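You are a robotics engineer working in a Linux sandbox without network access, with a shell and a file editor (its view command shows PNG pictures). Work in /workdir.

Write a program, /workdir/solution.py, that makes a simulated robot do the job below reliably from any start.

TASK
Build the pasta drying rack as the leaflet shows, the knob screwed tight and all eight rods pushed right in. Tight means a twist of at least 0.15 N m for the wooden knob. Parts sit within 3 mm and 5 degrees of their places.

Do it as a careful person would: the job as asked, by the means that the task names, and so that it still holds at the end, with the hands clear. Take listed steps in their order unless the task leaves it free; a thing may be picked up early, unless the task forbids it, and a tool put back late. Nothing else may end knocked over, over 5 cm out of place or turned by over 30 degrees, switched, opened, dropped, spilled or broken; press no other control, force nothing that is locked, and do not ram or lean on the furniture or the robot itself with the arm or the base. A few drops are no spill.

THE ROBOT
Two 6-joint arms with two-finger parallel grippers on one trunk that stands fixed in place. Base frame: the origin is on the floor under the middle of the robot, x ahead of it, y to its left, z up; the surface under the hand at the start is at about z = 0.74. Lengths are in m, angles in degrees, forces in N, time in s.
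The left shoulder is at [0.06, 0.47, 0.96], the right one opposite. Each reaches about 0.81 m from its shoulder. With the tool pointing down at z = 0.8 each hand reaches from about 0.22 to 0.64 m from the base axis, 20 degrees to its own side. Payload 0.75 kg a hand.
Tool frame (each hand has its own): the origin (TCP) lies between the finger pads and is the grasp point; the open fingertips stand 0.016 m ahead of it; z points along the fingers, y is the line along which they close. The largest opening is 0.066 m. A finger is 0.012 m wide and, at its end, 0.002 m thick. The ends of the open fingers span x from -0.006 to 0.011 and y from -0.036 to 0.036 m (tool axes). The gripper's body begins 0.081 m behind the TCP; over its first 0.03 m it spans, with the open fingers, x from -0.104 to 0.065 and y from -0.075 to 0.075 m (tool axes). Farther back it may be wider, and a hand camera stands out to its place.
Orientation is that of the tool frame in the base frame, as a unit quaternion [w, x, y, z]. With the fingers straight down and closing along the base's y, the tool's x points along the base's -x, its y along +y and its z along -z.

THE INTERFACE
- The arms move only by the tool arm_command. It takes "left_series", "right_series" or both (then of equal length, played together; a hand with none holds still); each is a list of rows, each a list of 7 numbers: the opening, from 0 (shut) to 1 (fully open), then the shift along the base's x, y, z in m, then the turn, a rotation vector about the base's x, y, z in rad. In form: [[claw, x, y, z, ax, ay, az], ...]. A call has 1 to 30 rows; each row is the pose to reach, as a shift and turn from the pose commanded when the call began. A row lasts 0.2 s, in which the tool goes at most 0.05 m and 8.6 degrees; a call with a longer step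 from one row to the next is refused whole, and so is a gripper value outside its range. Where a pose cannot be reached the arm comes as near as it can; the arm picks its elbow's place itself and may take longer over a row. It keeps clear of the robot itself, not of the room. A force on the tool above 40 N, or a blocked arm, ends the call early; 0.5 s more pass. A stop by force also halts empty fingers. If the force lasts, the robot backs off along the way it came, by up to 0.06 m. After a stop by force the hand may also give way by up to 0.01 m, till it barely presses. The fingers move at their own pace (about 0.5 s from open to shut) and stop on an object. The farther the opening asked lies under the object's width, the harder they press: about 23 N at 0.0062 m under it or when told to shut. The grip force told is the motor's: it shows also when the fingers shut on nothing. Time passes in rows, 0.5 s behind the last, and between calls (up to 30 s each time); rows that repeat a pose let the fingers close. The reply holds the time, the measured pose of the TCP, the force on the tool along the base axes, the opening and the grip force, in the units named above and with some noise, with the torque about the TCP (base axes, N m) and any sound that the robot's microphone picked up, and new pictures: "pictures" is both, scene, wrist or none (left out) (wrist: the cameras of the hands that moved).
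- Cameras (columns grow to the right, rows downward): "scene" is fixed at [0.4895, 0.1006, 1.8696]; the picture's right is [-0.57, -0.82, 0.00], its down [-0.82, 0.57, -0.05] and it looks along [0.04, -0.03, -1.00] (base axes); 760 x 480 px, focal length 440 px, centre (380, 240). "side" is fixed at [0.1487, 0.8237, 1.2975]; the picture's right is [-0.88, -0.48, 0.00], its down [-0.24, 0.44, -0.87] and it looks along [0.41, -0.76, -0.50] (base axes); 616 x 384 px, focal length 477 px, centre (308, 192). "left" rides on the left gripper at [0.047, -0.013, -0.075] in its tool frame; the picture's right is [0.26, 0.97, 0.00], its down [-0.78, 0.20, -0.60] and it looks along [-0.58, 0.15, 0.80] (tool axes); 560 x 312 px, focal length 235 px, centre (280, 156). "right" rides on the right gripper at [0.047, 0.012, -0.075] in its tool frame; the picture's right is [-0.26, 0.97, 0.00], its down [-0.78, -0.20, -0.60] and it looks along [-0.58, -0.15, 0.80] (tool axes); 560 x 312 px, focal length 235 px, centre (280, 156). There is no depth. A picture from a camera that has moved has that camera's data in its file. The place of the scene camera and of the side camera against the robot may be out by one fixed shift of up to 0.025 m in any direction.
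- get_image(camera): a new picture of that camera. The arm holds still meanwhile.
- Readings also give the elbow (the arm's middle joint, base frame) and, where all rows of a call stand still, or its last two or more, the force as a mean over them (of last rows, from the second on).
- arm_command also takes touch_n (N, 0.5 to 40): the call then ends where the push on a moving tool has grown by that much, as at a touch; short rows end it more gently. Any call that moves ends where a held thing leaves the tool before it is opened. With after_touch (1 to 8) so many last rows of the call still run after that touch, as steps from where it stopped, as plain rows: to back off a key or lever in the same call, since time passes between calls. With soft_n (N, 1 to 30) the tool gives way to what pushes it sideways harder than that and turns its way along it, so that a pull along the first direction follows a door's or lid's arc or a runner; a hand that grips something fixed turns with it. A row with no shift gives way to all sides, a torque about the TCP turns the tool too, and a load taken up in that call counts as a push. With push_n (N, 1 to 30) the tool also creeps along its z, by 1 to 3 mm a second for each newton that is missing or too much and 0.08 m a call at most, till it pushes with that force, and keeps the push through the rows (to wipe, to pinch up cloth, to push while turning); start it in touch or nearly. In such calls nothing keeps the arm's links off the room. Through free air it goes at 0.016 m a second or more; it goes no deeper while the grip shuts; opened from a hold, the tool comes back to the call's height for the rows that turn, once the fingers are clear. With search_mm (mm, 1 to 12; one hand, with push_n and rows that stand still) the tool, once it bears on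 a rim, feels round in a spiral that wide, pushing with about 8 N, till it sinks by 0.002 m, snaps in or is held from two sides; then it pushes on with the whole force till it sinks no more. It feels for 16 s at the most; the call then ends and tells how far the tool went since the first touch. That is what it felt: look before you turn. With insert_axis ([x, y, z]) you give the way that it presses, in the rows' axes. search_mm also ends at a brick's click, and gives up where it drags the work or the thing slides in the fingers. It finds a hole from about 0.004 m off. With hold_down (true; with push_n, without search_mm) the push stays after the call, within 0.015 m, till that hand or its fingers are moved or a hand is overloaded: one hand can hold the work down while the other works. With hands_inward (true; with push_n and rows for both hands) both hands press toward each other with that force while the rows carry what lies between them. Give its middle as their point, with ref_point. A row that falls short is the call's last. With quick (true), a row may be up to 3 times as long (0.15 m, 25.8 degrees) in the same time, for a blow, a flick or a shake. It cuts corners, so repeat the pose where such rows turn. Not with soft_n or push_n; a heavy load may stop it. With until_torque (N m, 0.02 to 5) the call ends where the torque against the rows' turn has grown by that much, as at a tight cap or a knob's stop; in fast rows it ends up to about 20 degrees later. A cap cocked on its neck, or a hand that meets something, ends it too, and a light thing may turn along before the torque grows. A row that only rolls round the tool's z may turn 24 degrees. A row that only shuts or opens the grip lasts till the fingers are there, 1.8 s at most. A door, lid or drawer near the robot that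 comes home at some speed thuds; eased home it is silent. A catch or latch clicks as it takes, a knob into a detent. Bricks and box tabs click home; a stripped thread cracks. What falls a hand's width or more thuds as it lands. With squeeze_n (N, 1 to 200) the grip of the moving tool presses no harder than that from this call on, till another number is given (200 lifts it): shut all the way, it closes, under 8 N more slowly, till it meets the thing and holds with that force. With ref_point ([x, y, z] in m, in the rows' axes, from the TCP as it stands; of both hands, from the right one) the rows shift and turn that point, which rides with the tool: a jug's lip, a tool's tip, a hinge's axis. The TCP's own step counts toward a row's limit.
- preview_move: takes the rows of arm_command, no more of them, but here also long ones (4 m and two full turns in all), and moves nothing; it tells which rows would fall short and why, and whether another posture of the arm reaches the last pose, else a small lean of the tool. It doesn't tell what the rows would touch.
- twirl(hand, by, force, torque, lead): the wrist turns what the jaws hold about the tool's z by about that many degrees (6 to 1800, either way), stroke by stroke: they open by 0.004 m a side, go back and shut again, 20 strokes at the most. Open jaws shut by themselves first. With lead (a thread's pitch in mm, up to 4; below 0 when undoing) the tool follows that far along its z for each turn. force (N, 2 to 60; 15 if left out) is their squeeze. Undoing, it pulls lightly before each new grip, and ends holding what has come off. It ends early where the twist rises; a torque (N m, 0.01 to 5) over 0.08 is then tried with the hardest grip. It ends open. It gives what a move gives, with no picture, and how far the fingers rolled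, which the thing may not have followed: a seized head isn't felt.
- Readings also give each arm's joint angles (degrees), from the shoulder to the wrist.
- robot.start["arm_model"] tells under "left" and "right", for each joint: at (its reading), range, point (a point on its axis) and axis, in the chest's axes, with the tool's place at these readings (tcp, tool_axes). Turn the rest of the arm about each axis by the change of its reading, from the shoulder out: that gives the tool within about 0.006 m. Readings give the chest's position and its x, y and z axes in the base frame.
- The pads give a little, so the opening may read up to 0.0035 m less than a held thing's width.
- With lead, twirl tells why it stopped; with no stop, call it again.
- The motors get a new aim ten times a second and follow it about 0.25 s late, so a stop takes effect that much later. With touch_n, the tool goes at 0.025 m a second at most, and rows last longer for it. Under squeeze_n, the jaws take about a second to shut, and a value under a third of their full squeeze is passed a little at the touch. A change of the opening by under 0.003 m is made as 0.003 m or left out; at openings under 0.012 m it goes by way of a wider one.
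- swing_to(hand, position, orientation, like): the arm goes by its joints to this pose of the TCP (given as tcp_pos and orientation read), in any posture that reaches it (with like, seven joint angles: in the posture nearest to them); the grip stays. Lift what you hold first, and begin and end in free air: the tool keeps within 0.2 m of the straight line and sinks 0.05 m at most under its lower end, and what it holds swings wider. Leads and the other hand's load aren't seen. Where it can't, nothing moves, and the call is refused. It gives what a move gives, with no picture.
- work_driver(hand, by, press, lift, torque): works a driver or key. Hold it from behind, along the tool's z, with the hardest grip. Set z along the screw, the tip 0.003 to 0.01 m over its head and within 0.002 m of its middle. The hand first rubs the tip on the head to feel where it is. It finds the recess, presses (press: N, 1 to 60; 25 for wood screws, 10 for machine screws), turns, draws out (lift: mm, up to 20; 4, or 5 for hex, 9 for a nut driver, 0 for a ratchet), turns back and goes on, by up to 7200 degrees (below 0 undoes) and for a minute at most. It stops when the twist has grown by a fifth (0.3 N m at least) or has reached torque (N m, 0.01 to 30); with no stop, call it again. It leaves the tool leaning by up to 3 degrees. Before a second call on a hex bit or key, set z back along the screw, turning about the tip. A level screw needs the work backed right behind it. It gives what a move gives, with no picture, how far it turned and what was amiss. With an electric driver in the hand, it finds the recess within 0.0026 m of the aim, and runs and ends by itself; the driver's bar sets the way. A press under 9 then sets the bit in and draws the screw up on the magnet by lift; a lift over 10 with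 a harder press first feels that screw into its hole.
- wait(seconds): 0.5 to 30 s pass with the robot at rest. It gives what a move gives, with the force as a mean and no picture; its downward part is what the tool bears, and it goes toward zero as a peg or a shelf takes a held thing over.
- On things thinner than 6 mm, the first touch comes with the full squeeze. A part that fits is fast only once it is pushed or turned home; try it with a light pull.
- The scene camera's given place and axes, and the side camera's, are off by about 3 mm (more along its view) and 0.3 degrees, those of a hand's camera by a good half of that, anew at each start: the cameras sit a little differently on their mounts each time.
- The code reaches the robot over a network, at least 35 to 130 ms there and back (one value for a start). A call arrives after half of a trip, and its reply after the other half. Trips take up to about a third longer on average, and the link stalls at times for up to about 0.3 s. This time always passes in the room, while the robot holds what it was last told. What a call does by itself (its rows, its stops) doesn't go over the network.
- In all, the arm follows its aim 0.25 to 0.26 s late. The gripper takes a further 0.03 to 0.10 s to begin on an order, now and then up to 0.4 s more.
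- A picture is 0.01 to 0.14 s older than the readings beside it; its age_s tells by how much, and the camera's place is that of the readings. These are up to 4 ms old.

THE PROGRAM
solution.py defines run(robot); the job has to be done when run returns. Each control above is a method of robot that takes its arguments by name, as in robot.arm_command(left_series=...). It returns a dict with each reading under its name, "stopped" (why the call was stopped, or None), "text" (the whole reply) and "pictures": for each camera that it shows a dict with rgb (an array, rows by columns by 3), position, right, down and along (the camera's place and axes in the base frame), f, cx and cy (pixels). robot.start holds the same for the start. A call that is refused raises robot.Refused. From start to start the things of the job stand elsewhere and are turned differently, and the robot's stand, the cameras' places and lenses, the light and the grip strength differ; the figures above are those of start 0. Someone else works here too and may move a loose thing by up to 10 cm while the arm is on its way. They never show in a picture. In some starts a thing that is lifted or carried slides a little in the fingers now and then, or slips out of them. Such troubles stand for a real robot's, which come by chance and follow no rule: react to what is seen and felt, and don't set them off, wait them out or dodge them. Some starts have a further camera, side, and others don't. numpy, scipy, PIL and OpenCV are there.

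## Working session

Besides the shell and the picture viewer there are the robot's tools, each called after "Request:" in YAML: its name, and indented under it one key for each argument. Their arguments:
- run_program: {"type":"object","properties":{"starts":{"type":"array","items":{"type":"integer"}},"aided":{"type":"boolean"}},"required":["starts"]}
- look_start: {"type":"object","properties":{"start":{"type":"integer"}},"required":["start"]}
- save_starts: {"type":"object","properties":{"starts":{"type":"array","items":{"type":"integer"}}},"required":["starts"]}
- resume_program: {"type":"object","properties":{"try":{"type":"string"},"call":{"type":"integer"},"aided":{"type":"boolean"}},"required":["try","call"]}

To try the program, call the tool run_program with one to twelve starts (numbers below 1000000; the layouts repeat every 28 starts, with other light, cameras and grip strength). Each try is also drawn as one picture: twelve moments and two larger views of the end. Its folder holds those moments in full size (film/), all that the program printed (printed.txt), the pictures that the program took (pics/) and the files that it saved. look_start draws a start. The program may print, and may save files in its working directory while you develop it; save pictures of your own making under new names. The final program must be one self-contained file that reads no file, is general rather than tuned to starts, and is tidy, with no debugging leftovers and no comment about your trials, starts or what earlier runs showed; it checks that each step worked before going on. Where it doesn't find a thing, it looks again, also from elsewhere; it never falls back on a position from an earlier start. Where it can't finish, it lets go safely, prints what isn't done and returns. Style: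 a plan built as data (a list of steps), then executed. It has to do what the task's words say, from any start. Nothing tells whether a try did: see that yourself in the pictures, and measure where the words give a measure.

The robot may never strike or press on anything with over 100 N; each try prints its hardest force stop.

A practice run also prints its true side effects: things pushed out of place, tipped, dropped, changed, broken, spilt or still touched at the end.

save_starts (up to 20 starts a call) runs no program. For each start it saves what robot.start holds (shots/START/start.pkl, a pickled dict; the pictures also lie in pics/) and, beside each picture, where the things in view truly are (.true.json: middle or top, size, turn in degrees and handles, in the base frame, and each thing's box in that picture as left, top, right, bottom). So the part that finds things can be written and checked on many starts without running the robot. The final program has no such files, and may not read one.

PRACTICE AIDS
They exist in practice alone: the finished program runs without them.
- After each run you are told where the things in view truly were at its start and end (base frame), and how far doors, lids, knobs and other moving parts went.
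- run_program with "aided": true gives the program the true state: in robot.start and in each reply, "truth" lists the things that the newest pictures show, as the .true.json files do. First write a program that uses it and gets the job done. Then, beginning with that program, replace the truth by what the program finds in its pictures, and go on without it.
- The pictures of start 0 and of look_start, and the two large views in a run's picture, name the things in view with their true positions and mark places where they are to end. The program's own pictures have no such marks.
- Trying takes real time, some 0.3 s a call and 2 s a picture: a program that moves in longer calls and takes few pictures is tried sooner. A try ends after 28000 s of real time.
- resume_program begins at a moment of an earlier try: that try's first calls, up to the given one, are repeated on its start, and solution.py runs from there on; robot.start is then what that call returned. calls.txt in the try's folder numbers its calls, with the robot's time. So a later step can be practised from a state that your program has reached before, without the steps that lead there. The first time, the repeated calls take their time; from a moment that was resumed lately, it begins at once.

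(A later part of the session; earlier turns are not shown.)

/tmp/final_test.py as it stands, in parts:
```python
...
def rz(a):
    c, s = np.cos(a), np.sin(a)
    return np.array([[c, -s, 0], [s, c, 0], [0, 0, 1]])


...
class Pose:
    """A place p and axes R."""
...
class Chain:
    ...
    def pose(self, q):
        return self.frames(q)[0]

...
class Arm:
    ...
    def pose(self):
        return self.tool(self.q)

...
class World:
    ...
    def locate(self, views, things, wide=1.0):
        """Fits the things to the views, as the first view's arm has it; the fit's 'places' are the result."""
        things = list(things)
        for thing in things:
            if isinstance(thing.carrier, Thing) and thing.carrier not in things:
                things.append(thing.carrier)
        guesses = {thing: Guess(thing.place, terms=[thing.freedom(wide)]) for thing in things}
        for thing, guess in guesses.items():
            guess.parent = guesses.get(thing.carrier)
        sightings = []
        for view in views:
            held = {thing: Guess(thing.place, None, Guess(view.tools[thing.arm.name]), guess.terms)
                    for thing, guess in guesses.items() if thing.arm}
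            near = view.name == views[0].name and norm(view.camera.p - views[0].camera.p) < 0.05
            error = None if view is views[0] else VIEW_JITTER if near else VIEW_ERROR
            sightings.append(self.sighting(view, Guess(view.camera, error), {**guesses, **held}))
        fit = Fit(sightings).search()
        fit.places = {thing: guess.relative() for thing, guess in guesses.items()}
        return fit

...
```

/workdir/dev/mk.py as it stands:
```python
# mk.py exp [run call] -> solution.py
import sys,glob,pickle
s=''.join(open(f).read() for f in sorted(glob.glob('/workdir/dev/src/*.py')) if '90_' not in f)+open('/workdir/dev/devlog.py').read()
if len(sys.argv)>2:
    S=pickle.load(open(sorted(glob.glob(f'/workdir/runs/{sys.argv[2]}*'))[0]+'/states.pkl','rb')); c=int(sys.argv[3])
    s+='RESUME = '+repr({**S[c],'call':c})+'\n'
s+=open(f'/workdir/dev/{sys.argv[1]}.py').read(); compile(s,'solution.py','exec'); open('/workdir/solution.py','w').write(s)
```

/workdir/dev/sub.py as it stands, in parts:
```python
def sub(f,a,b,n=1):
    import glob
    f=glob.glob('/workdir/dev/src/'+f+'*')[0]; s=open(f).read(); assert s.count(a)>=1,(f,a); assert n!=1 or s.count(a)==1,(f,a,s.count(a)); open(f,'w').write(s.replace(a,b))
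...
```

```bash
cd /workdir; cat dev/src/65_join.py | cut -c1-140
```

```text
# ---------------------------------------------------------------- taking things and putting them together

ALIGNED = 0.0008
SEATED = 0.0015
PECKS = np.array([(0, 0), (0.5, 0), (-1.2, 0), (0.8, 0.8), (0.8, -0.8)]) / 1000
SHORTFALLS = {"rod": 0.002, "knob": 0.003}


class Hands:
    """Picking, putting down and joining, each under the cameras' eyes."""

    def __init__(self, world):
        self.world, self.planner, self.lookout = world, Planner(world), Lookout(world)

    def holds(self, arm, thing):
        return 0.68 * WIDTHS[thing.kind] < arm.opening < WIDTHS[thing.kind] + 0.004

    def take(self, arm, thing, grasp, witnesses=()):
        """Closes the fingers on the thing."""
        world = self.world
        arm.set_opening(open_for(thing))
        if not world.space(arm, [thing]).rate(pick_tools(thing, grasp), 0):
            world.park(world.other(arm))
        beside = [rod for rod in world.all("rod") if thing.kind == "rod" and rod is not thing and not rod.missing
                  and rod.carrier is thing.carrier and norm(rod.pose.p - thing.pose.p) < 0.15]
        for back in (STAND_OFF, 0.028, 0):
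            rated = world.space(arm, [thing]).rate(pick_tools(thing, grasp), -0.003)
            if not rated:
                raise Trouble(f"the fingers have no room at the {thing.name}")
            if back == STAND_OFF:
                world.travel(arm, rated[1][0])
            else:
                arm.settle(before(thing, thing.pose @ grasp, back), 0.003 if back else 0.0013, tries=2 if back else 3)
            views = [world.look(arm.name)]
            for rest in world.all("rest"):
                if back == STAND_OFF and thing in world.rods_on(rest):
                    world.see_rest(views[0], rest)
            if world.see(views, [thing], [*beside, *witnesses], (1.5, 4) if back else (0.7,)):
                if back and thing.kind == "rod" and thing.carrier is None:
                    world.find_ends(views, thing)
            elif back == STAND_OFF:
                thing.missing = thing.carrier is None
                raise Trouble(f"the {thing.name} is not where it was")
        if abs(arm.pose.local((thing.pose @ grasp).p)[1]) > 0.0018:
            arm.settle(thing.pose @ grasp, 0.0013, tries=2)
        arm.set_opening(0)
        note("closed", thing.name, round(arm.opening * 1e3, 1), arm.read("gripper_force"), arm.pose.local((thing.pose @ grasp).p) * 1e3, tru
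        if not self.holds(arm, thing):
            arm.set_opening(open_for(thing))
            raise Trouble(f"the fingers did not close on the {thing.name}")
        thing.hand_over(arm)
        thing.place = squared(thing.kind, thing.place)

    def pick(self, arm, thing, grasp):
        self.take(arm, thing, grasp)
        arm.glide(arm.target.shifted(0.05 * UP), 0.006)
        self.world.see([self.world.look(arm.name)], [thing])

    def let_go(self, arm, thing, carrier=None, seat=None):
        arm.set_opening(open_for(thing))
        thing.hand_over(carrier, seat)
        arm.glide(backed(arm.target, 0.042), 0.008)

    def put_down(self, arm, thing, near, shunned=(), suits=lambda place: True):
        """Sets the held thing on a free place of the table, one that suits if there is any."""
        ways, others = itertools.tee(self.planner.set_downs(arm, thing, near, shunned))
        way = next((way for way in ways if suits(way[1])), None) or next(others, None)
        if way is None:
            raise Trouble(f"there is no place to put the {thing.name} down")
        joint, seat, chain = way
        note("put down", thing.name, seat.p, round(seat.lean / DEG), truth_of(self.world, thing.name))
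        self.world.travel(arm, chain[0])
        arm.glide(joint.tool(seat, thing.place.inv(), 0.002), 0.005)
        arm.press(arm.target, -3 * UP)
        self.let_go(arm, thing)
        thing.place, thing.tumbled = seat, thing.tumbled or bool(seat.lean > 0.1)
        if thing.tumbled and thing.kind in SMALL_PARTS:
            thing.missing = not self.lookout.scrutinise(thing)
            if thing.missing:
                raise Trouble(f"the {thing.name} did not stay where it was put")

    def pull(self, arm, thing, tools, ways):
        """Moves the hooked fingers through the poses, but no farther than the thing comes along."""
        _, down, pull = HOOKING[thing.kind]
        arm.press(arm.target, -down * UP)
        for tool, way in zip(tools, ways):
            arm.press(tool, pull * way - down * UP, 0.005)
            lag = arm.pose.p - arm.target.p
            note("dragged", tool.p, lag * 1e3, truth_of(self.world, thing.name))
            if norm(lag) > 0.028 or lag[2] < -0.007:
                break

    def drag(self, thing, points, arm, first):
        """Slides a thing through the points, with the shut fingertips in its hole."""
        world, least = self.world, 0.75 if thing.kind == "foot" else 0.5
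        world.park(world.other(arm))
        arm.set_opening(FULL_OPENING)
        world.travel(arm, first)
        seen = world.see([world.look(arm.name)], [thing], wides=(2, 5))
        if not seen or level_distance(thing.pose.p, points[0]) > 0.015:
            thing.missing = True
            raise Trouble(f"the {thing.name} is not where it was")
        tools = hook_tools(arm, thing, [thing.pose.p, *points[1:]]) or hook_tools(arm, thing, points)
        arm.set_opening(0)
        arm.settle(tools[0].shifted(0.018 * UP), 0.001, -UP)
        try:
            arm.press(tools[0])
            if world.see([world.look(arm.name)], [thing], wides=(2,), least=least):
                self.pull(arm, thing, tools[1:], unit(np.diff(points, axis=0)))
        finally:
            thing.place = Pose(arm.pose((0, 0, 0.019)) * (1, 1, 0) + thing.pose.p[2] * UP, thing.pose.R)
            arm.press(arm.pose)
            arm.glide(before(thing, arm.pose, 0.07))
            arm.set_opening(FULL_OPENING)
        thing.missing = not world.see([world.look(arm.name)], [thing], wides=(5, 15), least=least)
        if thing.missing:
            raise Trouble(f"the {thing.name} did not come along")

    def draw_near(self, thing):
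        """Slides a hub that is too far off to be gripped to where it can be."""
        world, planner, pose = self.world, self.planner, thing.pose
        others = bulk_of(other for other in world.things.values() if other is not thing)
        room, angles = min(0.018, clearance(bulk_of([thing]), others) - 0.003), (0, 20, -20, 40, -40, 60, -60)
        for length, angle, arm in itertools.product((0.06, 0.09, 0.13), angles, world.arms.values()):
            way = rz(angle * DEG) @ unit((arm.chain.shoulder - pose.p) * (1, 1, 0))
            points = np.linspace(pose.p, pose.p + length * way, 4)
            swept = [box for point in points[1:] for box in placed(Pose(point, pose.R), thing.shape.bulk)]
            how = clearance(swept, others) > room and planner.drag(thing, points)
            if how and planner.grasp_at(thing, Pose(points[-1], pose.R), None, [arm], 3.0):
                return self.drag(thing, points, *how)
        raise Trouble(f"the {thing.name} is out of reach")

    def shift(self, thing, near, shunned=(), suits=lambda place: True):
        """Moves a loose thing to another place on the table."""
        choice = self.planner.grasp(thing, None, self.world.free_arms())
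        if choice:
            self.pick(choice[1], thing, choice[2])
            self.put_down(choice[1], thing, near, shunned, suits)
        elif thing.kind in HOOKING:
            self.draw_near(thing)
        else:
            thing.missing = True
            raise Trouble(f"the {thing.name} is out of reach")

    def watch(self, arm, thing, joint, wides=(1.0, 4.0), earlier=()):
        """Updates the thing and its joint from both hands' cameras; gives the views if both were seen."""
        world = self.world
        for old in (earlier, ()):
            views = [world.look(each.name) for each in (arm, world.other(arm))]
            if world.see([*views, *old], [thing], joint.witnesses, wides, witnessed=True):
                return views
        return []

    def post_hands(self, arm, joint, shown, postures, former_eye=None):
        """Sends the arm to the last of its postures, and the other hand to where it sees the joint and each
        (shape, pose, spot) while the arm is in the first."""
        world, watcher, witness = self.world, self.world.other(arm), joint.witnesses[0]
        watcher.set_opening(FULL_OPENING)
        shown = [*shown, (witness.shape, witness.pose, joint.opening)]
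        for _ in range(2):
            q = self.planner.vantage(watcher, joint, shown, postures + [arm.aim], former_eye)
            if q is None:
                world.park(watcher)
            else:
                world.travel(watcher, q)
            posted = watcher.aim
            world.travel(arm, postures[-1])
            if watcher.aim is posted:
                break

    def present(self, arm, thing, joint, former_eye=None):
        """Brings the held thing near its joint, and the other hand to watch; gives its seat."""
        world, grasp = self.world, thing.place.inv()
        seated = self.planner.seat(world.space(arm, [thing], open_for(thing), other_at=[]), joint, grasp, least=-0.003)
        if not seated:
            self.put_down(arm, thing, thing.pose.p)
            raise Trouble(f"the {thing.name} has to be held in another way")
        _, seat, chain = seated
        near = joint.tool(seat, grasp, joint.depth + 0.004)
        spots = [joint.opening] + [joint.opening - ROD_LENGTH * joint.inward] * joint.level
        shown = [(thing.shape, near @ thing.place, spot) for spot in spots]
        self.post_hands(arm, joint, shown, [arm.solve(near), *chain[::-1]], former_eye)
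        return seat

    def align(self, arm, thing, joint, seat, offset, earlier):
        """Brings the held thing's tip to just before the mouth; gives the joint as it will lie under the push."""
        for look in range(4):
            was = joint.opening
            views = self.watch(arm, thing, joint, (1, 4, 9), earlier)
            if not views:
                raise Trouble(f"the {thing.name} and its place are not both to be seen")
            if not joint.level and level_distance(was, joint.opening) > 0.02:
                raise Trouble(f"the {joint.carrier.name} has been moved")
            if joint.level and look == 0:
                self.world.find_ends(views, thing)
                earlier = earlier + views[:1]
            course = joint.course(offset)
            short, aside, slant = course.misfit(thing, seat)
            note("misfit", round((short - course.depth) * 1e3, 1), round(aside * 1e3, 1), round(slant / DEG, 1), round(joint.misfit(thing, s
            aligned = short < course.depth + 0.008 and aside < ALIGNED * (1 + look / 4) and slant < 1.2 * DEG
            if aligned or joint.level and joint.contains(thing, seat):
                break
            gap = 0.004 if aside < 0.009 and slant < 6 * DEG else 0.02
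            tool = course.tool(seat, thing.place.inv(), course.depth + gap)
            arm.settle(tool, ALIGNED, course.inward, thing.place(joint.tip(seat)), 3)
        return course

    def lower(self, arm, thing, joint, seat, radius):
        """Lowers the thing a little way in, feeling round if it bears on the rim; tells whether it went in."""
        reach = min(joint.depth, 0.008)
        aim = joint.tool(seat, thing.place.inv(), joint.depth - reach)
        arm.press(aim, pace=0.002)
        for step in range(1, 7):
            short, aside, slant = joint.misfit(thing, seat)
            note("enter", step, True, round((short - joint.depth) * 1e3, 1), round(aside * 1e3, 1), round(slant / DEG, 1), truth_of(self.wor
            if short < joint.depth - reach / 2 and aside < 0.004:
                arm.press(aim, -4 * UP)
                seen = self.watch(arm, thing, joint, (2.0, 5.0))
                short, aside, slant = joint.misfit(thing, seat)
                note("entered", bool(seen), round((short - joint.depth) * 1e3, 1), round(aside * 1e3, 1), round(slant / DEG, 1), truth_of(se
                return bool(seen) and short < joint.depth - reach / 2 and slant < (4 + self.planner.whim) * DEG
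            if aside > 0.002 + radius:
                break
            side = radius * (step > 1) * rz(step * 2.4)[:, 0]
            arm.press(aim.swung(joint.opening, (2, -2, 0)[step % 3] * DEG * UP).shifted(side), -3 * UP, 0.002)
        return False

    def press_down(self, arm, thing, joint, seat):
        """Pushes the entered thing down to the end of its way."""
        home = joint.tool(seat, thing.place.inv())
        arm.press(home)
        for force, twist in ((5, 0), (9, 1.5), (13, -1.5)):
            arm.press(home.swung(joint.opening, twist * DEG * UP), -force * UP)
            note("pushed", force, np.array(joint.misfit(thing, seat)) * (1e3, 1e3, 1 / DEG), truth_of(self.world, thing.name))
            if joint.misfit(thing, seat)[0] < SEATED or thing.kind == "knob":
                break
        arm.press(arm.pose)

    def draw_back(self, arm, thing, seat, course, gap):
        """Takes the held thing's tip back to that far before the mouth."""
        arm.press(arm.target.shifted((course.misfit(thing, seat)[0] - course.depth - gap) * course.inward))

    def feed(self, arm, rod, joint, seat, course):
        """Pushes the rod's tip past the mouth, never so far that the foot tips much; tells whether it went in."""
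        rod.entered, short, aside = True, joint.depth - 0.005, np.zeros(3)
        for _ in range(3):
            arm.press(course.tool(seat, rod.place.inv(), short).shifted(aside), pace=0.002)
            if not self.watch(arm, rod, joint, (2.0, 4.0)):
                break
            miss = rod.pose(joint.tip(seat)) - joint.opening
            note("enter", _ + 0, True, round(-miss @ joint.inward * 1e3, 1), round(norm(np.cross(miss, joint.inward)) * 1e3, 1), round(miss[
            if norm(np.cross(miss, joint.inward)) > 0.006:
                break
            if miss @ joint.inward > 0.003:
                return True
            if miss @ joint.inward < -0.001 and joint.beyond(course) > 0:
                rod.place = rod.place.shifted(-(miss @ joint.inward) * joint.inward @ arm.pose.R)
                break
            aside = aside - miss + joint.inward * (miss @ joint.inward)
            short -= np.clip(0.004 - joint.beyond(course), 0, 0.004)
        self.draw_back(arm, rod, seat, course, 0.0)
        seen = self.watch(arm, rod, joint, (2.0, 6.0))
        note("eased", bool(seen), np.array(joint.misfit(rod, seat)) * (1e3, 1e3, 1 / DEG), truth_of(self.world, rod.name), truth_of(self.wor
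        return bool(seen) and joint.contains(rod, seat)

    def push_in(self, arm, rod, joint, seat, course, upright):
        """Pushes the rod to the bottom of its hole and eases the post back upright; tells whether it was in."""
        rod.entered, beyond, across = True, 0.002, np.cross(UP, course.inward)
        for pitch in (0, 1.5, -1.5, 0):
            tool = course.tool(seat, rod.place.inv(), -beyond)
            arm.press(tool.swung(course.carrier.pose(joint.mouth), pitch * DEG * across), pace=0.002)
            self.watch(arm, rod, joint, (2.0, 4.0))
            note("pushed", np.array(joint.misfit(rod, seat)) * (1e3, 1e3, 1 / DEG), round(joint.beyond(course) * 1e3, 1), truth_of(self.worl
            if joint.misfit(rod, seat)[0] < 0.0008 and joint.beyond(course) > -0.001:
                break
            beyond += np.clip(0.002 - joint.beyond(course), 0, 0.004)
        if joint.misfit(rod, seat)[0] > 0.008:
            return False
        hub = upright.towards(course.carrier.pose, 0.45)
        arm.press((hub @ seat @ rod.place.inv()).swung(hub(joint.mouth), -DEG * across), pace=0.0015)
        return True

    def push_home(self, arm, thing, joint, seat, course, upright):
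        if joint.level:
            return self.push_in(arm, thing, joint, seat, course, upright)
        self.press_down(arm, thing, joint, seat)
        return True

    def release(self, arm, thing, joint, seat):
        self.let_go(arm, thing, joint.carrier, seat)
        thing.place = seat

    def insert(self, arm, thing, joint):
        """Puts the held thing in; the post, and whatever does not go in at once, is watched from two sides in turn."""
        seat, earlier = self.present(arm, thing, joint), []
        for peck in PECKS:
            if peck.any() or thing.kind == "post":
                earlier = [self.world.look(self.world.other(arm).name)]
                seat = self.present(arm, thing, joint, earlier[0].camera.p)
            course = self.align(arm, thing, joint, seat, peck * (1 + self.planner.whim) + (0.0005, 0), earlier)
            upright, inside = joint.carrier.pose, False
            with contextlib.suppress(Trouble):
                if joint.level:
                    inside = self.feed(arm, thing, joint, seat, course)
                else:
                    inside = self.lower(arm, thing, joint, seat, 0.001 + norm(peck))
                inside = inside and self.push_home(arm, thing, joint, seat, course, upright)
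            if inside or not self.holds(arm, thing):
                return self.release(arm, thing, joint, seat)
            self.draw_back(arm, thing, seat, course, 0.022)
            thing.entered = False
        raise Trouble(f"the {thing.name} does not go in")

    def measure(self, thing, joint, arm, allowed):
        """How far a joined thing is short of home, or None if it is not there, and whether that is clear to see.

        Unless it is seen to be within the allowed shortfall, it is looked at again from elsewhere.
        """
        world, views, short, clear = self.world, [], None, False
        for watcher in [None] + sorted(world.arms.values(), key=lambda each: norm(each.chain.shoulder - thing.pose.p)):
            if watcher:
                arm = world.other(watcher)
                world.park(arm)
                spot = thing.pose.p - joint.inward * ROD_LENGTH / 2 if joint.level else joint.opening
                self.post_hands(arm, joint, [(thing.shape, thing.pose, spot)], [arm.aim])
            new = [world.look(each.name) for each in ([watcher] if watcher else [arm, world.other(arm)])]
            if world.see(new + views, [thing], joint.witnesses, (2.0, 6.0), witnessed=True):
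                views = new + views
                clear = not joint.level or world.gauge(new, thing) or world.gauge(views, thing)
                short = joint.misfit(thing, thing.seat)[0]
                note("shortfall", thing.name, np.array(joint.misfit(thing, thing.seat)) * (1e3, 1e3, 1 / DEG), clear, truth_of(self.world, t
                if clear and short < allowed:
                    break
        return short, clear

    def reseat(self, thing, joint):
        """Takes hold of a joined thing again and pushes it home."""
        seat, arms, joint = thing.seat, self.world.arms.values(), copy.copy(joint)
        joint.seats = [seat]
        choice = self.planner.grasp(thing, joint, arms, 8.0) or self.planner.grasp(thing, None, arms)
        if not choice:
            raise Trouble(f"the {thing.name} cannot be reached to push it home")
        _, arm, grasp = choice
        chain = self.world.space(arm, [thing], open_for(thing), other_at=[]).rate(pick_tools(thing, grasp), -0.003)[1]
        arm.set_opening(open_for(thing))
        self.post_hands(arm, joint, [(thing.shape, thing.pose, joint.opening)], chain[::-1])
        self.take(arm, thing, grasp, joint.witnesses)
        try:
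            self.push_home(arm, thing, joint, seat, joint.course(), joint.carrier.pose)
        finally:
            self.release(arm, thing, joint, seat)
        return arm

    def confirm(self, thing, joint, arm):
        """Makes sure that the joined thing is there and home."""
        for pushes in range(3):
            doubts = pushes + self.planner.whim
            allowed = SHORTFALLS.get(thing.kind, SEATED) + 0.0004 * min(doubts, 3)
            short, clear = self.measure(thing, joint, arm, allowed)
            if short is None or short > joint.depth - 0.001:
                thing.lose()
                raise Trouble(f"the {thing.name} is not in its place")
            if short < allowed and (clear or doubts):
                return
            arm = self.reseat(thing, joint)
        raise Trouble(f"the {thing.name} does not go right home")

    def fetch(self, things, joint, arms):
        """Picks up one of the things in a grasp that suits the joint, after moving it to a better place if need be."""
        planner, both_arms, long = self.planner, self.world.arms.values(), things[0].kind in ("post", "rod")
        for limit in np.array([9.0, 16.0, 30.0, 30.0, 30.0][long:]) + 2 * planner.whim:
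            for thing in things:
                choice = planner.grasp(thing, joint, arms, 5.0) or planner.grasp(thing, joint, both_arms, limit)
                if choice:
                    note("fetch", thing.name, round(float(choice[0]), 1), choice[1].name, choice[2].p * 1e3, round(180 - (thing.pose @ choic
                    self.pick(choice[1], thing, choice[2])
                    return thing
            thing = things[planner.random.integers(min(len(things), 2))]
            if limit >= 30 or not long:
                note("shift", thing.name)
                self.shift(thing, joint.carrier.pose.p * (1, 0.5, 0) + (0.12, 0, TABLE),
                           suits=lambda place: planner.grasp_at(thing, place, joint, arms, 16.0))
        raise Trouble(f"the {thing.name} cannot be held in a way that suits its place")

    def join(self, things, joint, arms):
        """Puts one of the things into the joint, or goes on with one that is held or there."""
        thing = next((thing for thing in things if thing.carrier is not None), None) or self.fetch(things, joint, arms)
        arm = thing.arm
        if arm:
            checkpoint(self.world, thing.name + " picked")
            self.insert(arm, thing, joint)
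        self.confirm(thing, joint, arm or self.world.nearest_arm(thing.pose.p))
```

```bash
cd /workdir/dev; PYTHONPATH=. python3 - <<'E'
from sub import *
sub('40','''            for thing, guess in guesses.items():
                thing.place = Pose((*guess.pose().p[:2], thing.pose.p[2]), rz(guesses[rest].own.value[5]) @ thing.pose.R)
''','''            spin = rz(guesses[rest].own.value[5])
            for thing, guess in guesses.items():
                thing.place = Pose((*guess.pose().p[:2], thing.pose.p[2]), spin @ thing.pose.R)
''')
E
cd ..; python3 dev/final.py /tmp/final_test.py; cat dev/src/55_lookout.py | cut -c1-140; sleep 240; cat /tmp/dryA.txt /tmp/dryB.txt | cut -c1-200
```

```text
unused top []
unused review {'places'}
unused put_down {'place'}
unused shift {'place'}
unused attrs set()
2604 lines; over 120: 0 over 130: 0


# ---------------------------------------------------------------- finding things, and finding them again

FOUND, SURE = 1.05, 1.15
RESTING_TILTS = {"foot": (0,), "post": (90,), "rod": (90,), "knob": (0, 74, 90, 124, 180)}
RAISED_TOPS = [("rest", (0.065, 0.08), ROD_REST_HEIGHT - ROD_RADIUS), ("foot", FOOT_HALF, FOOT_HEIGHT)]
SMALL_PARTS = ("pale hub", "dark hub", "spacer", "knob")


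def restings(kind):
    """The ways in which a thing can lie on a level top, the most upright first."""
    turns = [ry(tilt * DEG) for tilt in RESTING_TILTS.get(kind, (0, 90))]
    return [Pose(-(SHAPES[kind].edges[:, 0] @ R[2]).min() * UP, R) for R in turns]


def square(point, half):
    return np.clip([point[:2] - half, point[:2] + half], *WORK_AREA)


class Lookout:
    """Keeps track of the things that lie loose on the table."""

    def __init__(self, world):
        self.world = world

    def survey(self):
        world = self.world
        world.things = {}
        for arm in world.arms.values():
            arm.rest()
            world.park(arm)
        overview = world.shoot("scene")
        groups = [(kind, {kind: Pose()}) for kind in ("leaflet", "foot")]
        groups += [("rods on rest", {f"rest {i + 1}": Pose(), **{f"rod {4 * i + j + 1}": ON_REST[j] for j in range(4)}})
                   for i in range(2)]
        groups += [(kind, {kind: Pose()}) for kind in ("spacer", "dark hub", "knob", "pale hub")]
        groups += [("post in holder", {"holder": Pose(), "post": IN_HOLDER})]
        for kind, members in groups:
            quality, pose = Search(world.screened(world.view(overview), ()), kind).best()
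            note("survey", kind, round(quality, 2), pose.p, round(pose.yaw / DEG))
            for name, offset in members.items():
                world.things[name] = Thing(name, pose @ offset)
                world.things[name].missing = quality < FOUND and kind != "leaflet"
        Calibration(world).run(overview)
        for kind, members in groups:
            things = [world.things[name] for name in members]
            if things[0].missing:
                quality, pose, _ = self.hunt(things, [(kind, Pose())])[0]
                if quality < FOUND:
                    raise Trouble(f"the {kind} is nowhere to be seen")
                for thing, offset in zip(things, members.values()):
                    thing.place, thing.missing = pose @ offset, False

    def heights(self, places):
        """The height of what a thing would lie on at each of the places."""
        heights, points = np.full(len(places), TABLE), np.c_[places, np.full(len(places), TABLE)]
        for kind, half, top in RAISED_TOPS:
            for thing in self.world.all(kind):
                heights[np.all(np.abs(thing.pose.local(points)[:, :2]) < half, 1) & (not thing.missing)] = TABLE + top
        return heights

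    def search(self, view, things, ways, area=WORK_AREA):
        """How well the likeliest of the ways (kind, resting) suits the view, its pose and its kind."""
        view = self.world.screened(view, [other for other in self.world.things.values()
                                          if other.kind == "rest" or any(map(other.rests_on, things))])
        found = [(*Search(view, kind, resting).best(area, self.heights), kind) for kind, resting in ways]
        note("search", view.name, [(kind, round(q, 2), pose.p.round(3).tolist()) for q, pose, kind in found])
        return max(found, key=lambda each: each[0])

    def sights(self, spot, azimuths, distance):
        """Views of the spot from these sides, as far as a free hand has room for them."""
        world = self.world
        arms = sorted(world.free_arms(), key=lambda arm: norm(arm.chain.shoulder - spot))
        for arm, azimuth in itertools.product(arms, azimuths):
            shot = world.sight(arm, spot, azimuth, 15, 0, distance)
            if shot:
                yield world.view(shot)

    def hunt(self, things, ways):
        """Searches from above, then with the hands' cameras; gives the likeliest finds, the best first."""
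        world, last, found = self.world, things[0].pose.p * (1, 1, 0) + TABLE * UP, []
        for arm in world.arms.values():
            world.park(arm)
        view = world.look("scene")
        for _ in range(3):
            found.append(self.search(view, things, ways))
            view.solids = view.solids + placed(found[-1][1], SHAPES[found[-1][2]].bulk)
        grid = [np.array([x, y, TABLE]) for x in (0.4, 0.7) for y in (-0.42, -0.14, 0.14, 0.42)]
        spots = [(pose.p, 0.04) for quality, pose, _ in found if quality > 0.85]
        spots += [(spot, 0.22) for spot in [last] + sorted(grid, key=lambda spot: norm(spot - last))]
        for spot, half in spots:
            for view in itertools.islice(self.sights(spot, (0, -30, 30), 0.22), 1):
                found.append(self.search(view, things, ways, square(spot, half)))
                if found[-1][0] > SURE:
                    return found[-1:]
        return sorted(found, key=lambda each: -each[0])[:4]

    def scrutinise(self, thing):
        """Finds out from two sides how a fallen part lies, perhaps leaning on something; tells whether it is there."""
        world, first = self.world, thing.place
        body, half = max(thing.shape.bulk, key=lambda box: box[1].prod())
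        views = list(itertools.islice(self.sights(first(body.p), (-35, 35, 0), 0.09 + 1.5 * half.max()), 2))
        if not views:
            return False
        places = [first] + [self.search(view, [thing], [(thing.kind, resting)], square(first.p, 0.02 + half.max()))[1]
                            for view in views for resting in restings(thing.kind)]
        places += [place.swung(place(body.p), np.pi * UP) for place in places if thing.kind in ("post", "knob")]
        for wide, count in ((6, 4), (4, 2), (2, 1)):
            fits = []
            for place in places:
                thing.place = place
                fits.append(world.locate(views, [thing], wide))
            fits.sort(key=lambda fit: -fit.score)
            places = [fit.places[thing] for fit in fits[:count]]
            note("scrutinise", wide, [(round(fit.score), round(fit.match.get(thing.name, 0), 2), round(fit.places[thing].lean / DEG), round(
        there = fits[0].match.get(thing.name, 0) > 0.56 and fits[0].score > 20
        thing.place = places[0] if there else first
        note("scrutinised", thing.name, there, len(views), thing.pose(body.p).round(3).tolist(), round(thing.pose.lean / DEG), truth_of(worl
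        return there

    def retrieve(self, thing):
        """Finds a thing that was moved or has fallen."""
        things, ways, yaw = [thing], [(thing.kind, resting) for resting in restings(thing.kind)[:2]], thing.pose.yaw
        if thing.kind == "post":
            things, ways = things + self.world.all("holder"), ways + [("post in holder", Pose())]
        for quality, pose, kind in self.hunt(things, ways):
            thing.place, thing.tumbled = pose, kind not in ("foot", "post in holder")
            if kind in (*SMALL_PARTS, "post") and self.scrutinise(thing) or quality > FOUND:
                break
        else:
            raise Trouble(f"the {thing.name} is nowhere to be seen")
        if kind == "post in holder":
            things[1].place, thing.place = pose, pose @ IN_HOLDER
        if kind == "foot":
            thing.place = pose @ Pose(R=rz(yaw - pose.yaw - wrap(yaw - pose.yaw, np.pi / 2)))
        thing.missing = False

    def review(self):
        """Looks from above whether the loose parts are still where they were, and finds those that are not."""
        world = self.world
        view = world.look("scene")
        for thing in world.things.values():
            if thing.carrier is None and thing.kind in COLOURS and thing.kind not in ("leaflet", "rod"):
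                standing = thing.kind == "post" and not thing.tumbled
                things = [world.things["holder"], thing] if standing else [thing]
                pose = things[0].pose
                sought = [other for other in world.things.values() if any(map(other.rests_on, things))]
                search = Search(world.screened(view, sought), "post in holder" if standing else thing.kind,
                                Pose(R=pose.R) if thing.tumbled else Pose())
                if not thing.missing and search.shown(pose.p) > 0.9:
                    quality = search.best(square(pose.p, 0.012), lambda places: pose.p[2])[0]
                    note("review", thing.name, round(quality, 2))
                    thing.missing = quality < 0.8
        for thing in world.things.values():
            if thing.missing:
                self.retrieve(thing)
The knob is down, with a twist of 0.30 N m as read at the wrist.
The rack is built.
0 cpu 23 sim 988 calls 391 pics 238 foot [0.32 0.07] [[]] ['pale hub'] fetch [('knob', 4.7)] vant (9.2,[.0,.0,.4],134,2,188,3.0,False) set()
The knob is down, with a twist of 0.30 N m as read at the wrist.
The rack is built.
1 cpu 22 sim 957 calls 377 pics 235 foot [0.3  0.06] [[]] [] fetch [] vant  set()
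The knob is down, with a twist of 0.30 N m as read at the wrist.
The rack is built.
2 cpu 26 sim 889 calls 354 pics 232 foot [0.38 0.1 ] [] [] fetch [('knob', 8.1), ('rod 6', 7.6)] vant (1.2,[.3,.0,.5],108,-16,212,.0,False) set()
The knob is down, with a twist of 0.30 N m as read at the wrist.
The rack is built.
3 cpu 30 sim 981 calls 387 pics 239 foot [ 0.34 -0.09] [['spacer'], []] [] fetch [] vant  set()
The knob is down, with a twist of 0.30 N m as read at the wrist.
The rack is built.
4 cpu 28 sim 964 calls 379 pics 235 foot [ 0.32 -0.07] [[]] [] fetch [('dark hub', 5.4)] vant  set()
The knob is down, with a twist of 0.30 N m as read at the wrist.
The rack is built.
5 cpu 28 sim 940 calls 373 pics 235 foot [0.34 0.09] [[]] [] fetch [('dark hub', 3.7)] vant (8.4,[.2,.0,.4],93,-15,213,.6,False) set()
The knob is down, with a twist of 0.30 N m as read at the wrist.
The rack is built.
6 cpu 29 sim 913 calls 367 pics 238 foot [ 0.38 -0.11] [] ['dark hub'] fetch [('rod 1', 8.1)] vant (1.1,[.0,.7,.2],40,22,265,.0,False) (9.7,[.2,.0,.6],109,-14,212,.3,False) set()
The knob is down, with a twist of 0.30 N m as read at the wrist.
The rack is built.
7 cpu 26 sim 948 calls 376 pics 235 foot [0.32 0.07] [[]] [] fetch [] vant  set()
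The knob is down, with a twist of 0.30 N m as read at the wrist.
The rack is built.
8 cpu 25 sim 917 calls 370 pics 235 foot [0.32 0.07] [[]] [] fetch [] vant (9.3,[.3,.0,.0],50,-12,231,1.4,False) set()
The knob is down, with a twist of 0.30 N m as read at the wrist.
The rack is built.
14 cpu 23 sim 931 calls 371 pics 235 foot [0.34 0.09] [[]] [] fetch [] vant (7.1,[.0,.0],161,42,194,.0,61) (7.4,[.2,.0,.3],94,-10,217,.5,False) set()
The knob is down, with a twist of 0.30 N m as read at the wrist.
The rack is built.
15 cpu 23 sim 979 calls 386 pics 239 foot [ 0.32 -0.07] [['spacer'], []] [] fetch [] vant (7.2,[.4,.0,.0],78,-16,169,.8,False) set()
The knob is down, with a twist of 0.30 N m as read at the wrist.
The rack is built.
16 cpu 24 sim 930 calls 374 pics 235 foot [0.3  0.06] [[]] [] fetch [('knob', 3.6)] vant (16.6,[.6,.0,.4],131,-37,195,.1,False) set()
The knob is down, with a twist of 0.30 N m as read at the wrist.
The rack is built.
17 cpu 26 sim 965 calls 379 pics 235 foot [0.32 0.07] [[]] [] fetch [('post', 6.6)] vant  set()
The knob is down, with a twist of 0.30 N m as read at the wrist.
The rack is built.
18 cpu 28 sim 969 calls 388 pics 238 foot [0.32 0.07] [[]] ['pale hub'] fetch [] vant (7.7,[.0,.0],141,23,234,.0,46) (9.2,[.4,.0,.0],54,-17,227,.5,False) (7.6,[.4,.0,.0],79,-18,210,.6,False) set()
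The knob is down, with a twist of 0.30 N m as read at the wrist.
The rack is built.
19 cpu 31 sim 964 calls 379 pics 235 foot [ 0.32 -0.07] [[]] [] fetch [('rod 6', 3.3)] vant  set()
The knob is down, with a twist of 0.30 N m as read at the wrist.
The rack is built.
20 cpu 29 sim 1003 calls 390 pics 239 foot [0.34 0.09] [['pale hub'], []] [] fetch [('rod 8', 4.1)] vant (15.1,[.0,1.0,.0],20,-3,307,.2,False) (8.7,[.0,.1,.2],37,-1,240,.6,False) set()
The knob is down, with a twist of 0.30 N m as read at the wrist.
The rack is built.
21 cpu 26 sim 953 calls 378 pics 235 foot [ 0.32 -0.07] [[]] [] fetch [] vant  set()
The knob is down, with a twist of 0.30 N m as read at the wrist.
The rack is built.
22 cpu 26 sim 929 calls 372 pics 235 foot [ 0.32 -0.07] [[]] [] fetch [] vant (8.6,[.3,.0,.0],55,-16,226,.5,False) (7.4,[.4,.0,.0],79,-17,209,.7,False) set()
```

```bash
cd /workdir; sleep 100; grep -c "rack is built" /tmp/dryA.txt /tmp/dryB.txt; grep -v -e "rack is built" -e "knob is down" /tmp/dryA.txt /tmp/dryB.txt | grep -v "set()$" | cut -c1-250; grep -E "^13 " /tmp/dryA.txt | cut -c1-200; pgrep -f dry.py; cp -r dev/src dev/src_041; python3 dev/mk.py full
```

```text
/tmp/dryA.txt:13
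/tmp/dryB.txt:13
/tmp/dryA.txt:Mishap in the step 'push rod 4 into the pale hub': the rod 6 is out of reach.
/tmp/dryA.txt:Mishap in the step 'push rod 4 into the dark hub': list index out of range.
/tmp/dryA.txt:Mishap in the step 'push rod 4 into the dark hub': list index out of range.
/tmp/dryA.txt:Mishap in the step 'push rod 4 into the dark hub': list index out of range.
/tmp/dryA.txt:Mishap in the step 'push rod 4 into the dark hub': list index out of range.
/tmp/dryA.txt:Mishap in the step 'push rod 4 into the dark hub': list index out of range.
/tmp/dryA.txt:Mishap in the step 'push rod 4 into the dark hub': list index out of range.
/tmp/dryA.txt:Mishap in the step 'push rod 4 into the dark hub': list index out of range.
/tmp/dryA.txt:Mishap in the step 'push rod 4 into the dark hub': list index out of range.
/tmp/dryA.txt:Mishap in the step 'push rod 4 into the dark hub': list index out of range.
/tmp/dryA.txt:Mishap in the step 'push rod 4 into the dark hub': list index out of range.
/tmp/dryA.txt:Not done: push rod 4 into the dark hub; check rod 1 of the pale hub; check rod 1 of the dark hub; check rod 3 of the pale hub; check rod 3 of the dark hub; check rod 2 of the pale hub; check rod 2 of the dark hub; check rod 4 of the pal
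/tmp/dryA.txt:13 cpu 26 sim 1055 calls 430 pics 205 foot [0.32 0.11] [[]] ['pale hub', 'knob', 'rod 6'] fetch [] vant (9.6,[.4,.0,.1],134,-17,227,.0,False) {'the rod 6 is out of reach', 'list index out of range'}
13 cpu 26 sim 1055 calls 430 pics 205 foot [0.32 0.11] [[]] ['pale hub', 'knob', 'rod 6'] fetch [] vant (9.6,[.4,.0,.1],134,-17,227,.0,False) {'the rod 6 is out of reach', 'list index out of range'}
11236
```

```bash
cd /workdir; OMP_NUM_THREADS=1 python3 dev/dry.py 13 14 v 2>&1 | grep -E "STEP|fetch|shift|TROUBLE" | cut -c1-150 | sed -n 12,34p; tail -3 /tmp/dryB.txt | cut -c1-200
```

```text
    STEP set the knob on the post 308.8 10
    shift knob
    fetch knob 1.4 left [-2.09  1.77 27.02] 20
    STEP screw the knob tight 394.3999999999998 15
    STEP push rod 1 into the pale hub 608.3999999999999 16
    fetch rod 4 0.0 left [-0.    8.35 22.26] 20
    STEP push rod 2 into the pale hub 665.1999999999999 18
    fetch rod 5 0.3 right [-0.    8.35  2.74] 20
    STEP push rod 3 into the pale hub 711.8 19
    fetch rod 3 0.1 left [  0.     8.24 -23.61] 10
    STEP push rod 4 into the pale hub 759.4 21
    shift rod 6
    TROUBLE the rod 6 is out of reach 
    fetch rod 7 2.0 right [  0.     8.24 -23.61] 10
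    STEP push rod 1 into the dark hub 825.8000000000001 22
    fetch rod 2 0.1 left [  0.     8.24 -23.61] 10
    STEP push rod 2 into the dark hub 871.2 23
    fetch rod 8 0.0 right [  0.     8.35 -22.26] 20
    STEP push rod 3 into the dark hub 916.8000000000001 24
    fetch rod 1 0.2 left [  0.     8.24 -23.61] 10
    STEP push rod 4 into the dark hub 973.8000000000001 25
    TROUBLE list index out of range Traceback (most recent call last):
    thing = next((thing for thing in things if thing.carrier is not None), None) or self.fetch(things, joint, arms)
The knob is down, with a twist of 0.30 N m as read at the wrist.
The rack is built.
27 cpu 24 sim 974 calls 393 pics 239 foot [0.32 0.07] [['dark hub'], []] [] fetch [] vant (9.1,[.0,.0],46,29,250,.0,38) (9.3,[.3,.0,.0],47,-16,211,.7,False) (7.6,[.2,.0,.0],49,-9,233,.6,False) set()
```

```bash
cd /workdir; cat dev/src/60_hands.py | cut -c1-140
```

```text
# ---------------------------------------------------------------- choosing grasps and postures

HUBS = ("pale hub", "dark hub")
WIDTHS = {"post": 2 * POST_HALF, "pale hub": 2 * HUB_HALF, "dark hub": 2 * HUB_HALF, "spacer": 2 * SPACER_HALF,
          "knob": 0.032, "rod": 2 * ROD_RADIUS}
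GRIP_POINTS = {"post": (0.08, 0.115, 0.148), "pale hub": (HUB_HEIGHT / 2,), "dark hub": (HUB_HEIGHT / 2,),
               "spacer": (SPACER_HEIGHT / 2,), "knob": (0.0195,), "rod": (-0.025, 0.0, 0.025)}
STRETCHES = {"post": [(0, 0, 0), (3, 9, 0), (3, -9, 0), (6, 18, 0), (6, -18, 0)],
             "spacer": [(0, 0, 0), (3, 15, 0), (3, -15, 0)], "knob": [(0, 0, 0), (1, 0, 0.004), (3, 0, 0.007)],
             **dict.fromkeys(HUBS, [(0, 0, 0), (1, 0, 0.011), (3, 0, 0.021)])}
HOOKING = {"foot": (FOOT_HEIGHT - 0.009, 10, 13), **dict.fromkeys(HUBS, (HUB_HEIGHT - 0.006, 4, 3))}
STAND_OFF = 0.055
POST_LEAN = 1.9 * DEG


def open_for(thing):
    return min(FULL_OPENING, WIDTHS[thing.kind] + (0.02 if thing.kind == "rod" else 0.035))


def backed(tool, distance):
    return tool.shifted(-distance * tool.R[:, 2])


def grasps(thing, anyhow=False):
    """Poses of the tool, in the thing's axes, that close the fingers level on it, each with a cost.

    With 'anyhow' they only serve to move it: steep ones are preferred, and a small part may be taken by its ends.
    """
    pose, axis, ends = thing.pose, thing.pose.R[:, 2], anyhow and thing.kind in ("spacer", "knob")
    if thing.kind in ("rod", "knob"):
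        step = 15 if ends or abs(axis[2]) > 0.9 else 180
        across = [rz(heading(axis) + angle * DEG)[:, 1] for angle in range(0, 360, step)]
    else:
        across = [side * line for side in (1, -1) for line in pose.R.T[:2 + ends] if abs(line[2]) < 0.5]
    tilts = [tilt for tilt in range(-90, 91, 5) if tilt % 10 == 0 or 30 < abs(tilt) < 60]
    heights, stretches = GRIP_POINTS[thing.kind], STRETCHES.get(thing.kind, [(0, 0, 0)])
    if thing.kind == "spacer" and abs(axis[2]) < 0.7 and not anyhow:
        heights = heights[0] + np.array([-0.006, 0.006])
    if thing.kind == "rod" and anyhow:
        heights, stretches = (0.0, -0.04, 0.04, -0.07, 0.07), [(0, 0, 0), (4, 30, 0), (4, -30, 0)]
    for square_on, height, tilt, (cost, twist, short) in itertools.product(across, heights, tilts, stretches):
        y = rz(twist * DEG) @ square_on
        ahead = unit(np.cross(y, UP))
        z = ahead * np.sin(tilt * DEG) - UP * np.cos(tilt * DEG)
        z = unit(z - y * (y @ z))
        pinch = pose((0, 0, height)) - short * np.sign(tilt) * ahead
        tool = backed(Pose(pinch, np.c_[np.cross(y, z), y, z]), GRIP_DEPTH)
        floor = TABLE + (0.0075 if thing.kind == "rod" and pose.p[2] > TABLE + 0.013 else 0.0035)
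        lowest = tool([(x, 0, 0.02) for x in (-0.006, 0.006)] + [(x, 0, 0.008) for x in (-0.012, 0.012)])[:, 2].min()
        grasp = pose.inv() @ tool.shifted(max(0, floor - lowest) * UP)
        cost += 8 * abs(square_on @ axis) + anyhow * ((tilt / 25) ** 2 + (thing.kind == "rod") * 40 * abs(height))
        if thing.kind in SMALL_PARTS or clearance(HAND_BODY, placed(grasp.inv(), thing.shape.bulk)) > 0.008:
            yield cost, grasp


def squared(kind, place):
    """A thing's place in the tool once the closing fingers have centred it and turned it flat against them."""
    y = place.R[1]
    if kind in ("rod", "knob"):
        flat = unit(y * (1, 1, 0)) if abs(y[2]) < 0.35 else y
    else:
        flat = np.sign(y) * (np.abs(y) == np.abs(y).max())
    centre = place.local(GRIP_DEPTH * UP)[2] * UP
    R = place.R @ turn(np.cross(flat, y))
    return Pose(place(centre) * (1, 0, 1) - R @ centre, R)


def before(thing, tool, distance):
    """The tool that far from the thing on its way there, which is a steep way for what lies on the table."""
    away = -tool.R[:, 2]
    if thing.pose.p[2] < TABLE + 0.025:
        away = unit(away * (1, 1, 0) + UP * max(away[2], 1.7 * norm(away[:2])))
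    return tool.shifted(distance * away)


def pick_tools(thing, grasp):
    """The tool's poses before, at and after the pick."""
    tool = thing.pose @ grasp
    return [before(thing, tool, STAND_OFF), tool] + [tool.shifted(0.05 * UP)] * (thing.carrier is None)


def hook_tools(arm, thing, points):
    """The steepest poses with the shut fingertips in the thing's hole while the thing is at the points; or None.

    The fingertips go well into the foot's socket only from corner to corner.
    """
    tools, first = [], heading(points[0] - arm.chain.shoulder)
    corner = first + wrap(thing.pose.yaw + 45 * DEG - first, np.pi / 2)
    for point in points:
        azimuth = heading(point - arm.chain.shoulder)
        for tilt in np.arange(0, 56, 2) * DEG:
            R = tool_axes(azimuth, tilt, (azimuth - corner) * (thing.kind == "foot"))
            tip = tool_axes(azimuth, tilt) @ (0.007 * np.sin(tilt), 0, 0.021)
            tool = Pose(point + HOOKING[thing.kind][0] * UP - tip, R)
            q = arm.posture(tool)
            if q is not None and abs(q[3]) < 1 and q[2] > 42 * DEG and q[1] < 67 * DEG:
                tools.append(tool)
                break
        else:
            return None
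    return tools


class Joint:
    """Where a thing goes: its possible seats on a carrier, the mouth, the way in and how far it goes."""

    def __init__(self, carrier, seats, mouth, way, depth, tilt=None, witnesses=()):
        self.carrier, self.seats, self.depth, self.tilt = carrier, seats, depth, tilt
        self.mouth, self.way = np.array(mouth, float), np.array(way, float)
        self.witnesses = list(witnesses) or [carrier]
        self.level = bool(abs(self.inward[2]) < 0.5)

    @property
    def inward(self):
        return self.carrier.pose.R @ self.way

    @property
    def opening(self):
        return self.carrier.pose(self.mouth)

    def beyond(self, course):
        """How far the carrier has been pushed past where the course has it."""
        return (self.carrier.pose.p - course.carrier.pose.p) @ course.inward

    def tool(self, seat, grasp, short=0.0):
        """The tool's pose when the thing is that far short of its seat."""
        return (self.carrier.pose @ seat @ grasp).shifted(-short * self.inward)

    def tools(self, seat, grasp):
        home = self.tool(seat, grasp)
        return [self.tool(seat, grasp, self.depth + 0.024), home, backed(home, 0.04)]

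    def tip(self, seat):
        """The point of the thing that goes in first, in its own axes."""
        return seat.local(self.mouth + self.depth * self.way)

    def misfit(self, thing, seat):
        """How far the thing is short of its seat, how far its tip is off to the side, and its slant."""
        wanted = self.carrier.pose @ seat
        miss = thing.pose(self.tip(seat)) - wanted(self.tip(seat))
        slant = rotvec(thing.pose.R @ wanted.R.T)
        if thing.kind in ("rod", "knob"):
            slant = np.cross(thing.pose.R[:, 2], wanted.R[:, 2])
        return -miss @ self.inward, norm(np.cross(miss, self.inward)), norm(slant)

    def contains(self, thing, seat):
        short, aside, _ = self.misfit(thing, seat)
        return short < self.depth - 0.005 and aside < 0.007

    def course(self, offset=(0, 0)):
        """The joint as it lies under the push, aimed up and aside by the offset; a level push leans the post."""
        if not self.level:
            return self
        hub, post, way = self.carrier.pose, self.carrier.carrier.pose, unit(self.inward * (1, 1, 0))
        corner = np.abs(way @ post.R[:, :2]).sum()
        lean = (corner * POST_LEAN - way @ post.R[:, 2]) * np.cross(UP, way)
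        leaned = hub.swung(post.p + corner * POST_HALF * way, lean).shifted(np.dot(offset, [UP, np.cross(UP, way)]))
        give = (leaned(self.mouth) - hub(self.mouth)) @ way
        mouth = self.mouth - give * self.way
        return Joint(Thing(self.carrier.name, leaned), self.seats, mouth, self.way, self.depth + give)

    def dislike(self, tool):
        """How badly the hand's own camera sees the joint."""
        if self.level:
            x, _, z = tool.local(self.carrier.pose(self.mouth + self.depth * self.way))
            return min(3.0, ((np.arctan2(0.047 - x, z + 0.075) - 45 * DEG) / (20 * DEG)) ** 2)
        return 0.0 if self.tilt is None else ((np.arctan2(-tool.R[2, 0], -tool.R[2, 2]) - self.tilt) / (25 * DEG)) ** 2

    def bad_side(self, eye, other_eye, former_eye):
        """How badly the joint is seen from the eye, if it is perhaps seen from another and was from a former one."""
        cost = ((np.arcsin(unit(self.opening - eye) @ self.inward) - 20 * DEG) / (22 * DEG)) ** 2
        for second, weight, power in ((other_eye, 5, 2), (former_eye, 12, 4)):
            if second is not None:
                cost += weight * np.dot(*unit(np.cross([eye, second] - self.opening, self.inward))) ** power
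        return cost


class Planner:
    """Chooses how to hold things and from where to watch; 'whim' varies the choice after a mishap."""

    def __init__(self, world):
        self.world, self.whim, self.random = world, 0.0, np.random.default_rng(2)

    def chance(self):
        return self.whim * self.random.random()

    def seat(self, space, joint, grasp, limit=40.0, least=0.0015):
        """The cheapest (cost, seat, joint angles) for a thing held like this; or None."""
        best = None
        for seat in joint.seats:
            tools = joint.tools(seat, grasp)
            dislike = joint.dislike(tools[1]) + self.chance()
            rated = dislike < limit and space.rate(tools, least, limit - dislike)
            if rated:
                limit = rated[0] + dislike
                best = limit, seat, rated[1]
        return best

    def grasp(self, thing, joint, arms, limit=25.0):
        """The cheapest (cost, arm, grasp) that suits the pick and, if one is given, the joint; or None."""
        best, least = None, 0.0015 - 0.001 * self.whim
        choices = list(grasps(thing, joint is None and thing.tumbled and thing.carrier is None))
        for arm in arms:
            space = self.world.space(arm, [thing], open_for(thing), other_at=[])
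            picks = [(cost, space.rate(pick_tools(thing, grasp), least, limit - cost), grasp)
                     for cost, grasp in choices]
            picks = [(cost + rated[0] + self.chance(), grasp) for cost, rated, grasp in picks if rated]
            for cost, grasp in sorted(picks, key=lambda pick: pick[0]):
                held = squared(thing.kind, grasp.inv()).inv()
                seated = cost < limit and (self.seat(space, joint, held, (limit - cost) / 2) if joint else [0.0])
                if seated:
                    limit = cost + 2 * seated[0]
                    best = limit, arm, grasp
        return best

    def grasp_at(self, thing, place, *conditions):
        """The cheapest grasp if the thing lay at the place."""
        was = thing.carrier, thing.place
        thing.carrier, thing.place = None, place
        choice = self.grasp(thing, *conditions)
        thing.carrier, thing.place = was
        return choice

    def drag(self, thing, points, ignore=()):
        """The arm that can slide the thing through the points, and its joint angles above the first; or None."""
        for arm in sorted(self.world.free_arms(), key=lambda arm: norm(points[-1] - arm.chain.shoulder)):
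            tools = hook_tools(arm, thing, points)
            if tools:
                tools = [before(thing, tools[0], 0.07), *tools, before(thing, tools[-1], 0.07)]
                rated = self.world.space(arm, [thing, *ignore], 0.0, other_at=[]).rate(tools, 0.004)
                if rated:
                    return arm, rated[1][0]
        return None

    def vantage(self, watcher, joint, shown, other_at, former_eye):
        """Joint angles from which the watcher's camera sees each (shape, pose, spot) round that spot; or None."""
        world, point, other = self.world, np.mean([spot for *_, spot in shown], 0), self.world.other(watcher)
        space, view = world.space(watcher, opening=FULL_OPENING, other_at=other_at), world.look(watcher.name)
        solids = arm_boxes(other, other_at[0], other.opening) + [
            box for thing in world.things.values() if not thing.arm for box in placed(thing.pose, thing.shape.solids)]
        mount, choices = world.mounts[watcher.name], []
        other_eye = other.tool(other_at[0])(world.mounts[other.name].p) if world.held(other) else None
        for azimuth, tilt, roll, distance, aim in itertools.product(range(-90, 91, 18), range(0, 76, 15), (0, 50, -50),
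                                                                    (0.06, 0.1, 0.15, 0.21), (0.46, 0.25)):
            R = tool_axes(heading(point - watcher.chain.shoulder) + azimuth * DEG, tilt * DEG, roll * DEG)
            tool = Pose(point - R @ (mount.p[0] - aim * (distance - mount.p[2]), 0, distance), R)
            cost = joint.bad_side(tool(mount.p), other_eye, former_eye) + (distance / 0.12) ** 2 + (roll / 100) ** 2
            cost += 8 * np.sum(~view.shows(view.project([spot for *_, spot in shown], tool @ mount)))
            choices.append((cost + self.chance(), tool))
        best, limit = None, 30.0
        for cost, tool in sorted(choices, key=lambda choice: choice[0]):
            rated = cost < limit and space.rate([tool], 0.02, limit - cost)
            if rated:
                eye = tool @ mount
                losses = []  # dev
                for shape, pose, spot in shown:
                    points = pose(shape.outline(pose.local(eye.p), 0.02)[0])
                    points = points[np.linalg.norm(points - spot, axis=1) < 0.05]
                    lost = hidden(eye.p, points, solids) | ~view.shows(view.project(points, eye))
                    cost += 6 * (lost.mean() if len(points) else 1)
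                    losses.append(round(float(lost.mean()), 1) if len(points) else 1)  # dev
                if cost + rated[0] < limit:
                    best, limit = rated[1][0], cost + rated[0]
                    info = losses, other_eye is not None and round(np.arccos(np.dot(*unit(np.cross([eye.p, other_eye] - joint.opening, joint
        note("vantage", watcher.name, round(float(limit), 1), best is not None and info)
        return best

    def free_places(self, thing, resting, near, shunned):
        """Places on the table with room round them for the thing to lie so, the nearest to the point first."""
        world = self.world
        others = [other for other in world.things.values() if other is not thing and not other.arm]
        boxes = [*shunned, *FURNITURE[1:], *bulk_of(others)]
        low, high = sorted(rest.pose.p[1] for rest in world.all("rest"))
        places = [Pose((x, y, TABLE), rz(self.random.uniform(-np.pi, np.pi))) @ resting
                  for x in np.arange(0.28, 0.66, 0.025) for y in np.arange(low - 0.15, high + 0.15, 0.025)]
        places = [place for place in places if clearance(placed(place, thing.shape.bulk), boxes) > 0.055]
        slots = [rest.pose @ at for rest in world.all("rest") for at in ON_REST if thing.kind == "rod"]
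        slots = [slot for slot in slots if all(norm(rod.pose.p - slot.p) > 0.03 for rod in world.all("rod"))]
        return slots + sorted(places, key=lambda place: norm(place.p - near))

    def set_downs(self, arm, thing, near, shunned):
        """Ways (joint, seat, joint angles) to set the held thing on the table, the most upright and nearest first."""
        space, grasp = self.world.space(arm, [thing], open_for(thing), other_at=[]), thing.place.inv()
        for resting in restings(thing.kind):
            count = 0
            for place in self.free_places(thing, resting, near, shunned):
                seats = [Pose(place.p, rz(angle * DEG) @ place.R) @ flip for flip in symmetries(thing.kind)
                         for angle in ([0] if resting.lean else [0, 45])]
                for drop in (0.0, 0.004, 0.009) if count < 25 else ():
                    joint = Joint(Thing("foot", Pose(drop * UP)), seats, place.p, -UP, 0.01)
                    seated = self.seat(space, joint, grasp, 6 + 4 * self.whim, 0.0005)
                    if seated:
                        count += 1
                        yield joint, *seated[1:]
                        break
```

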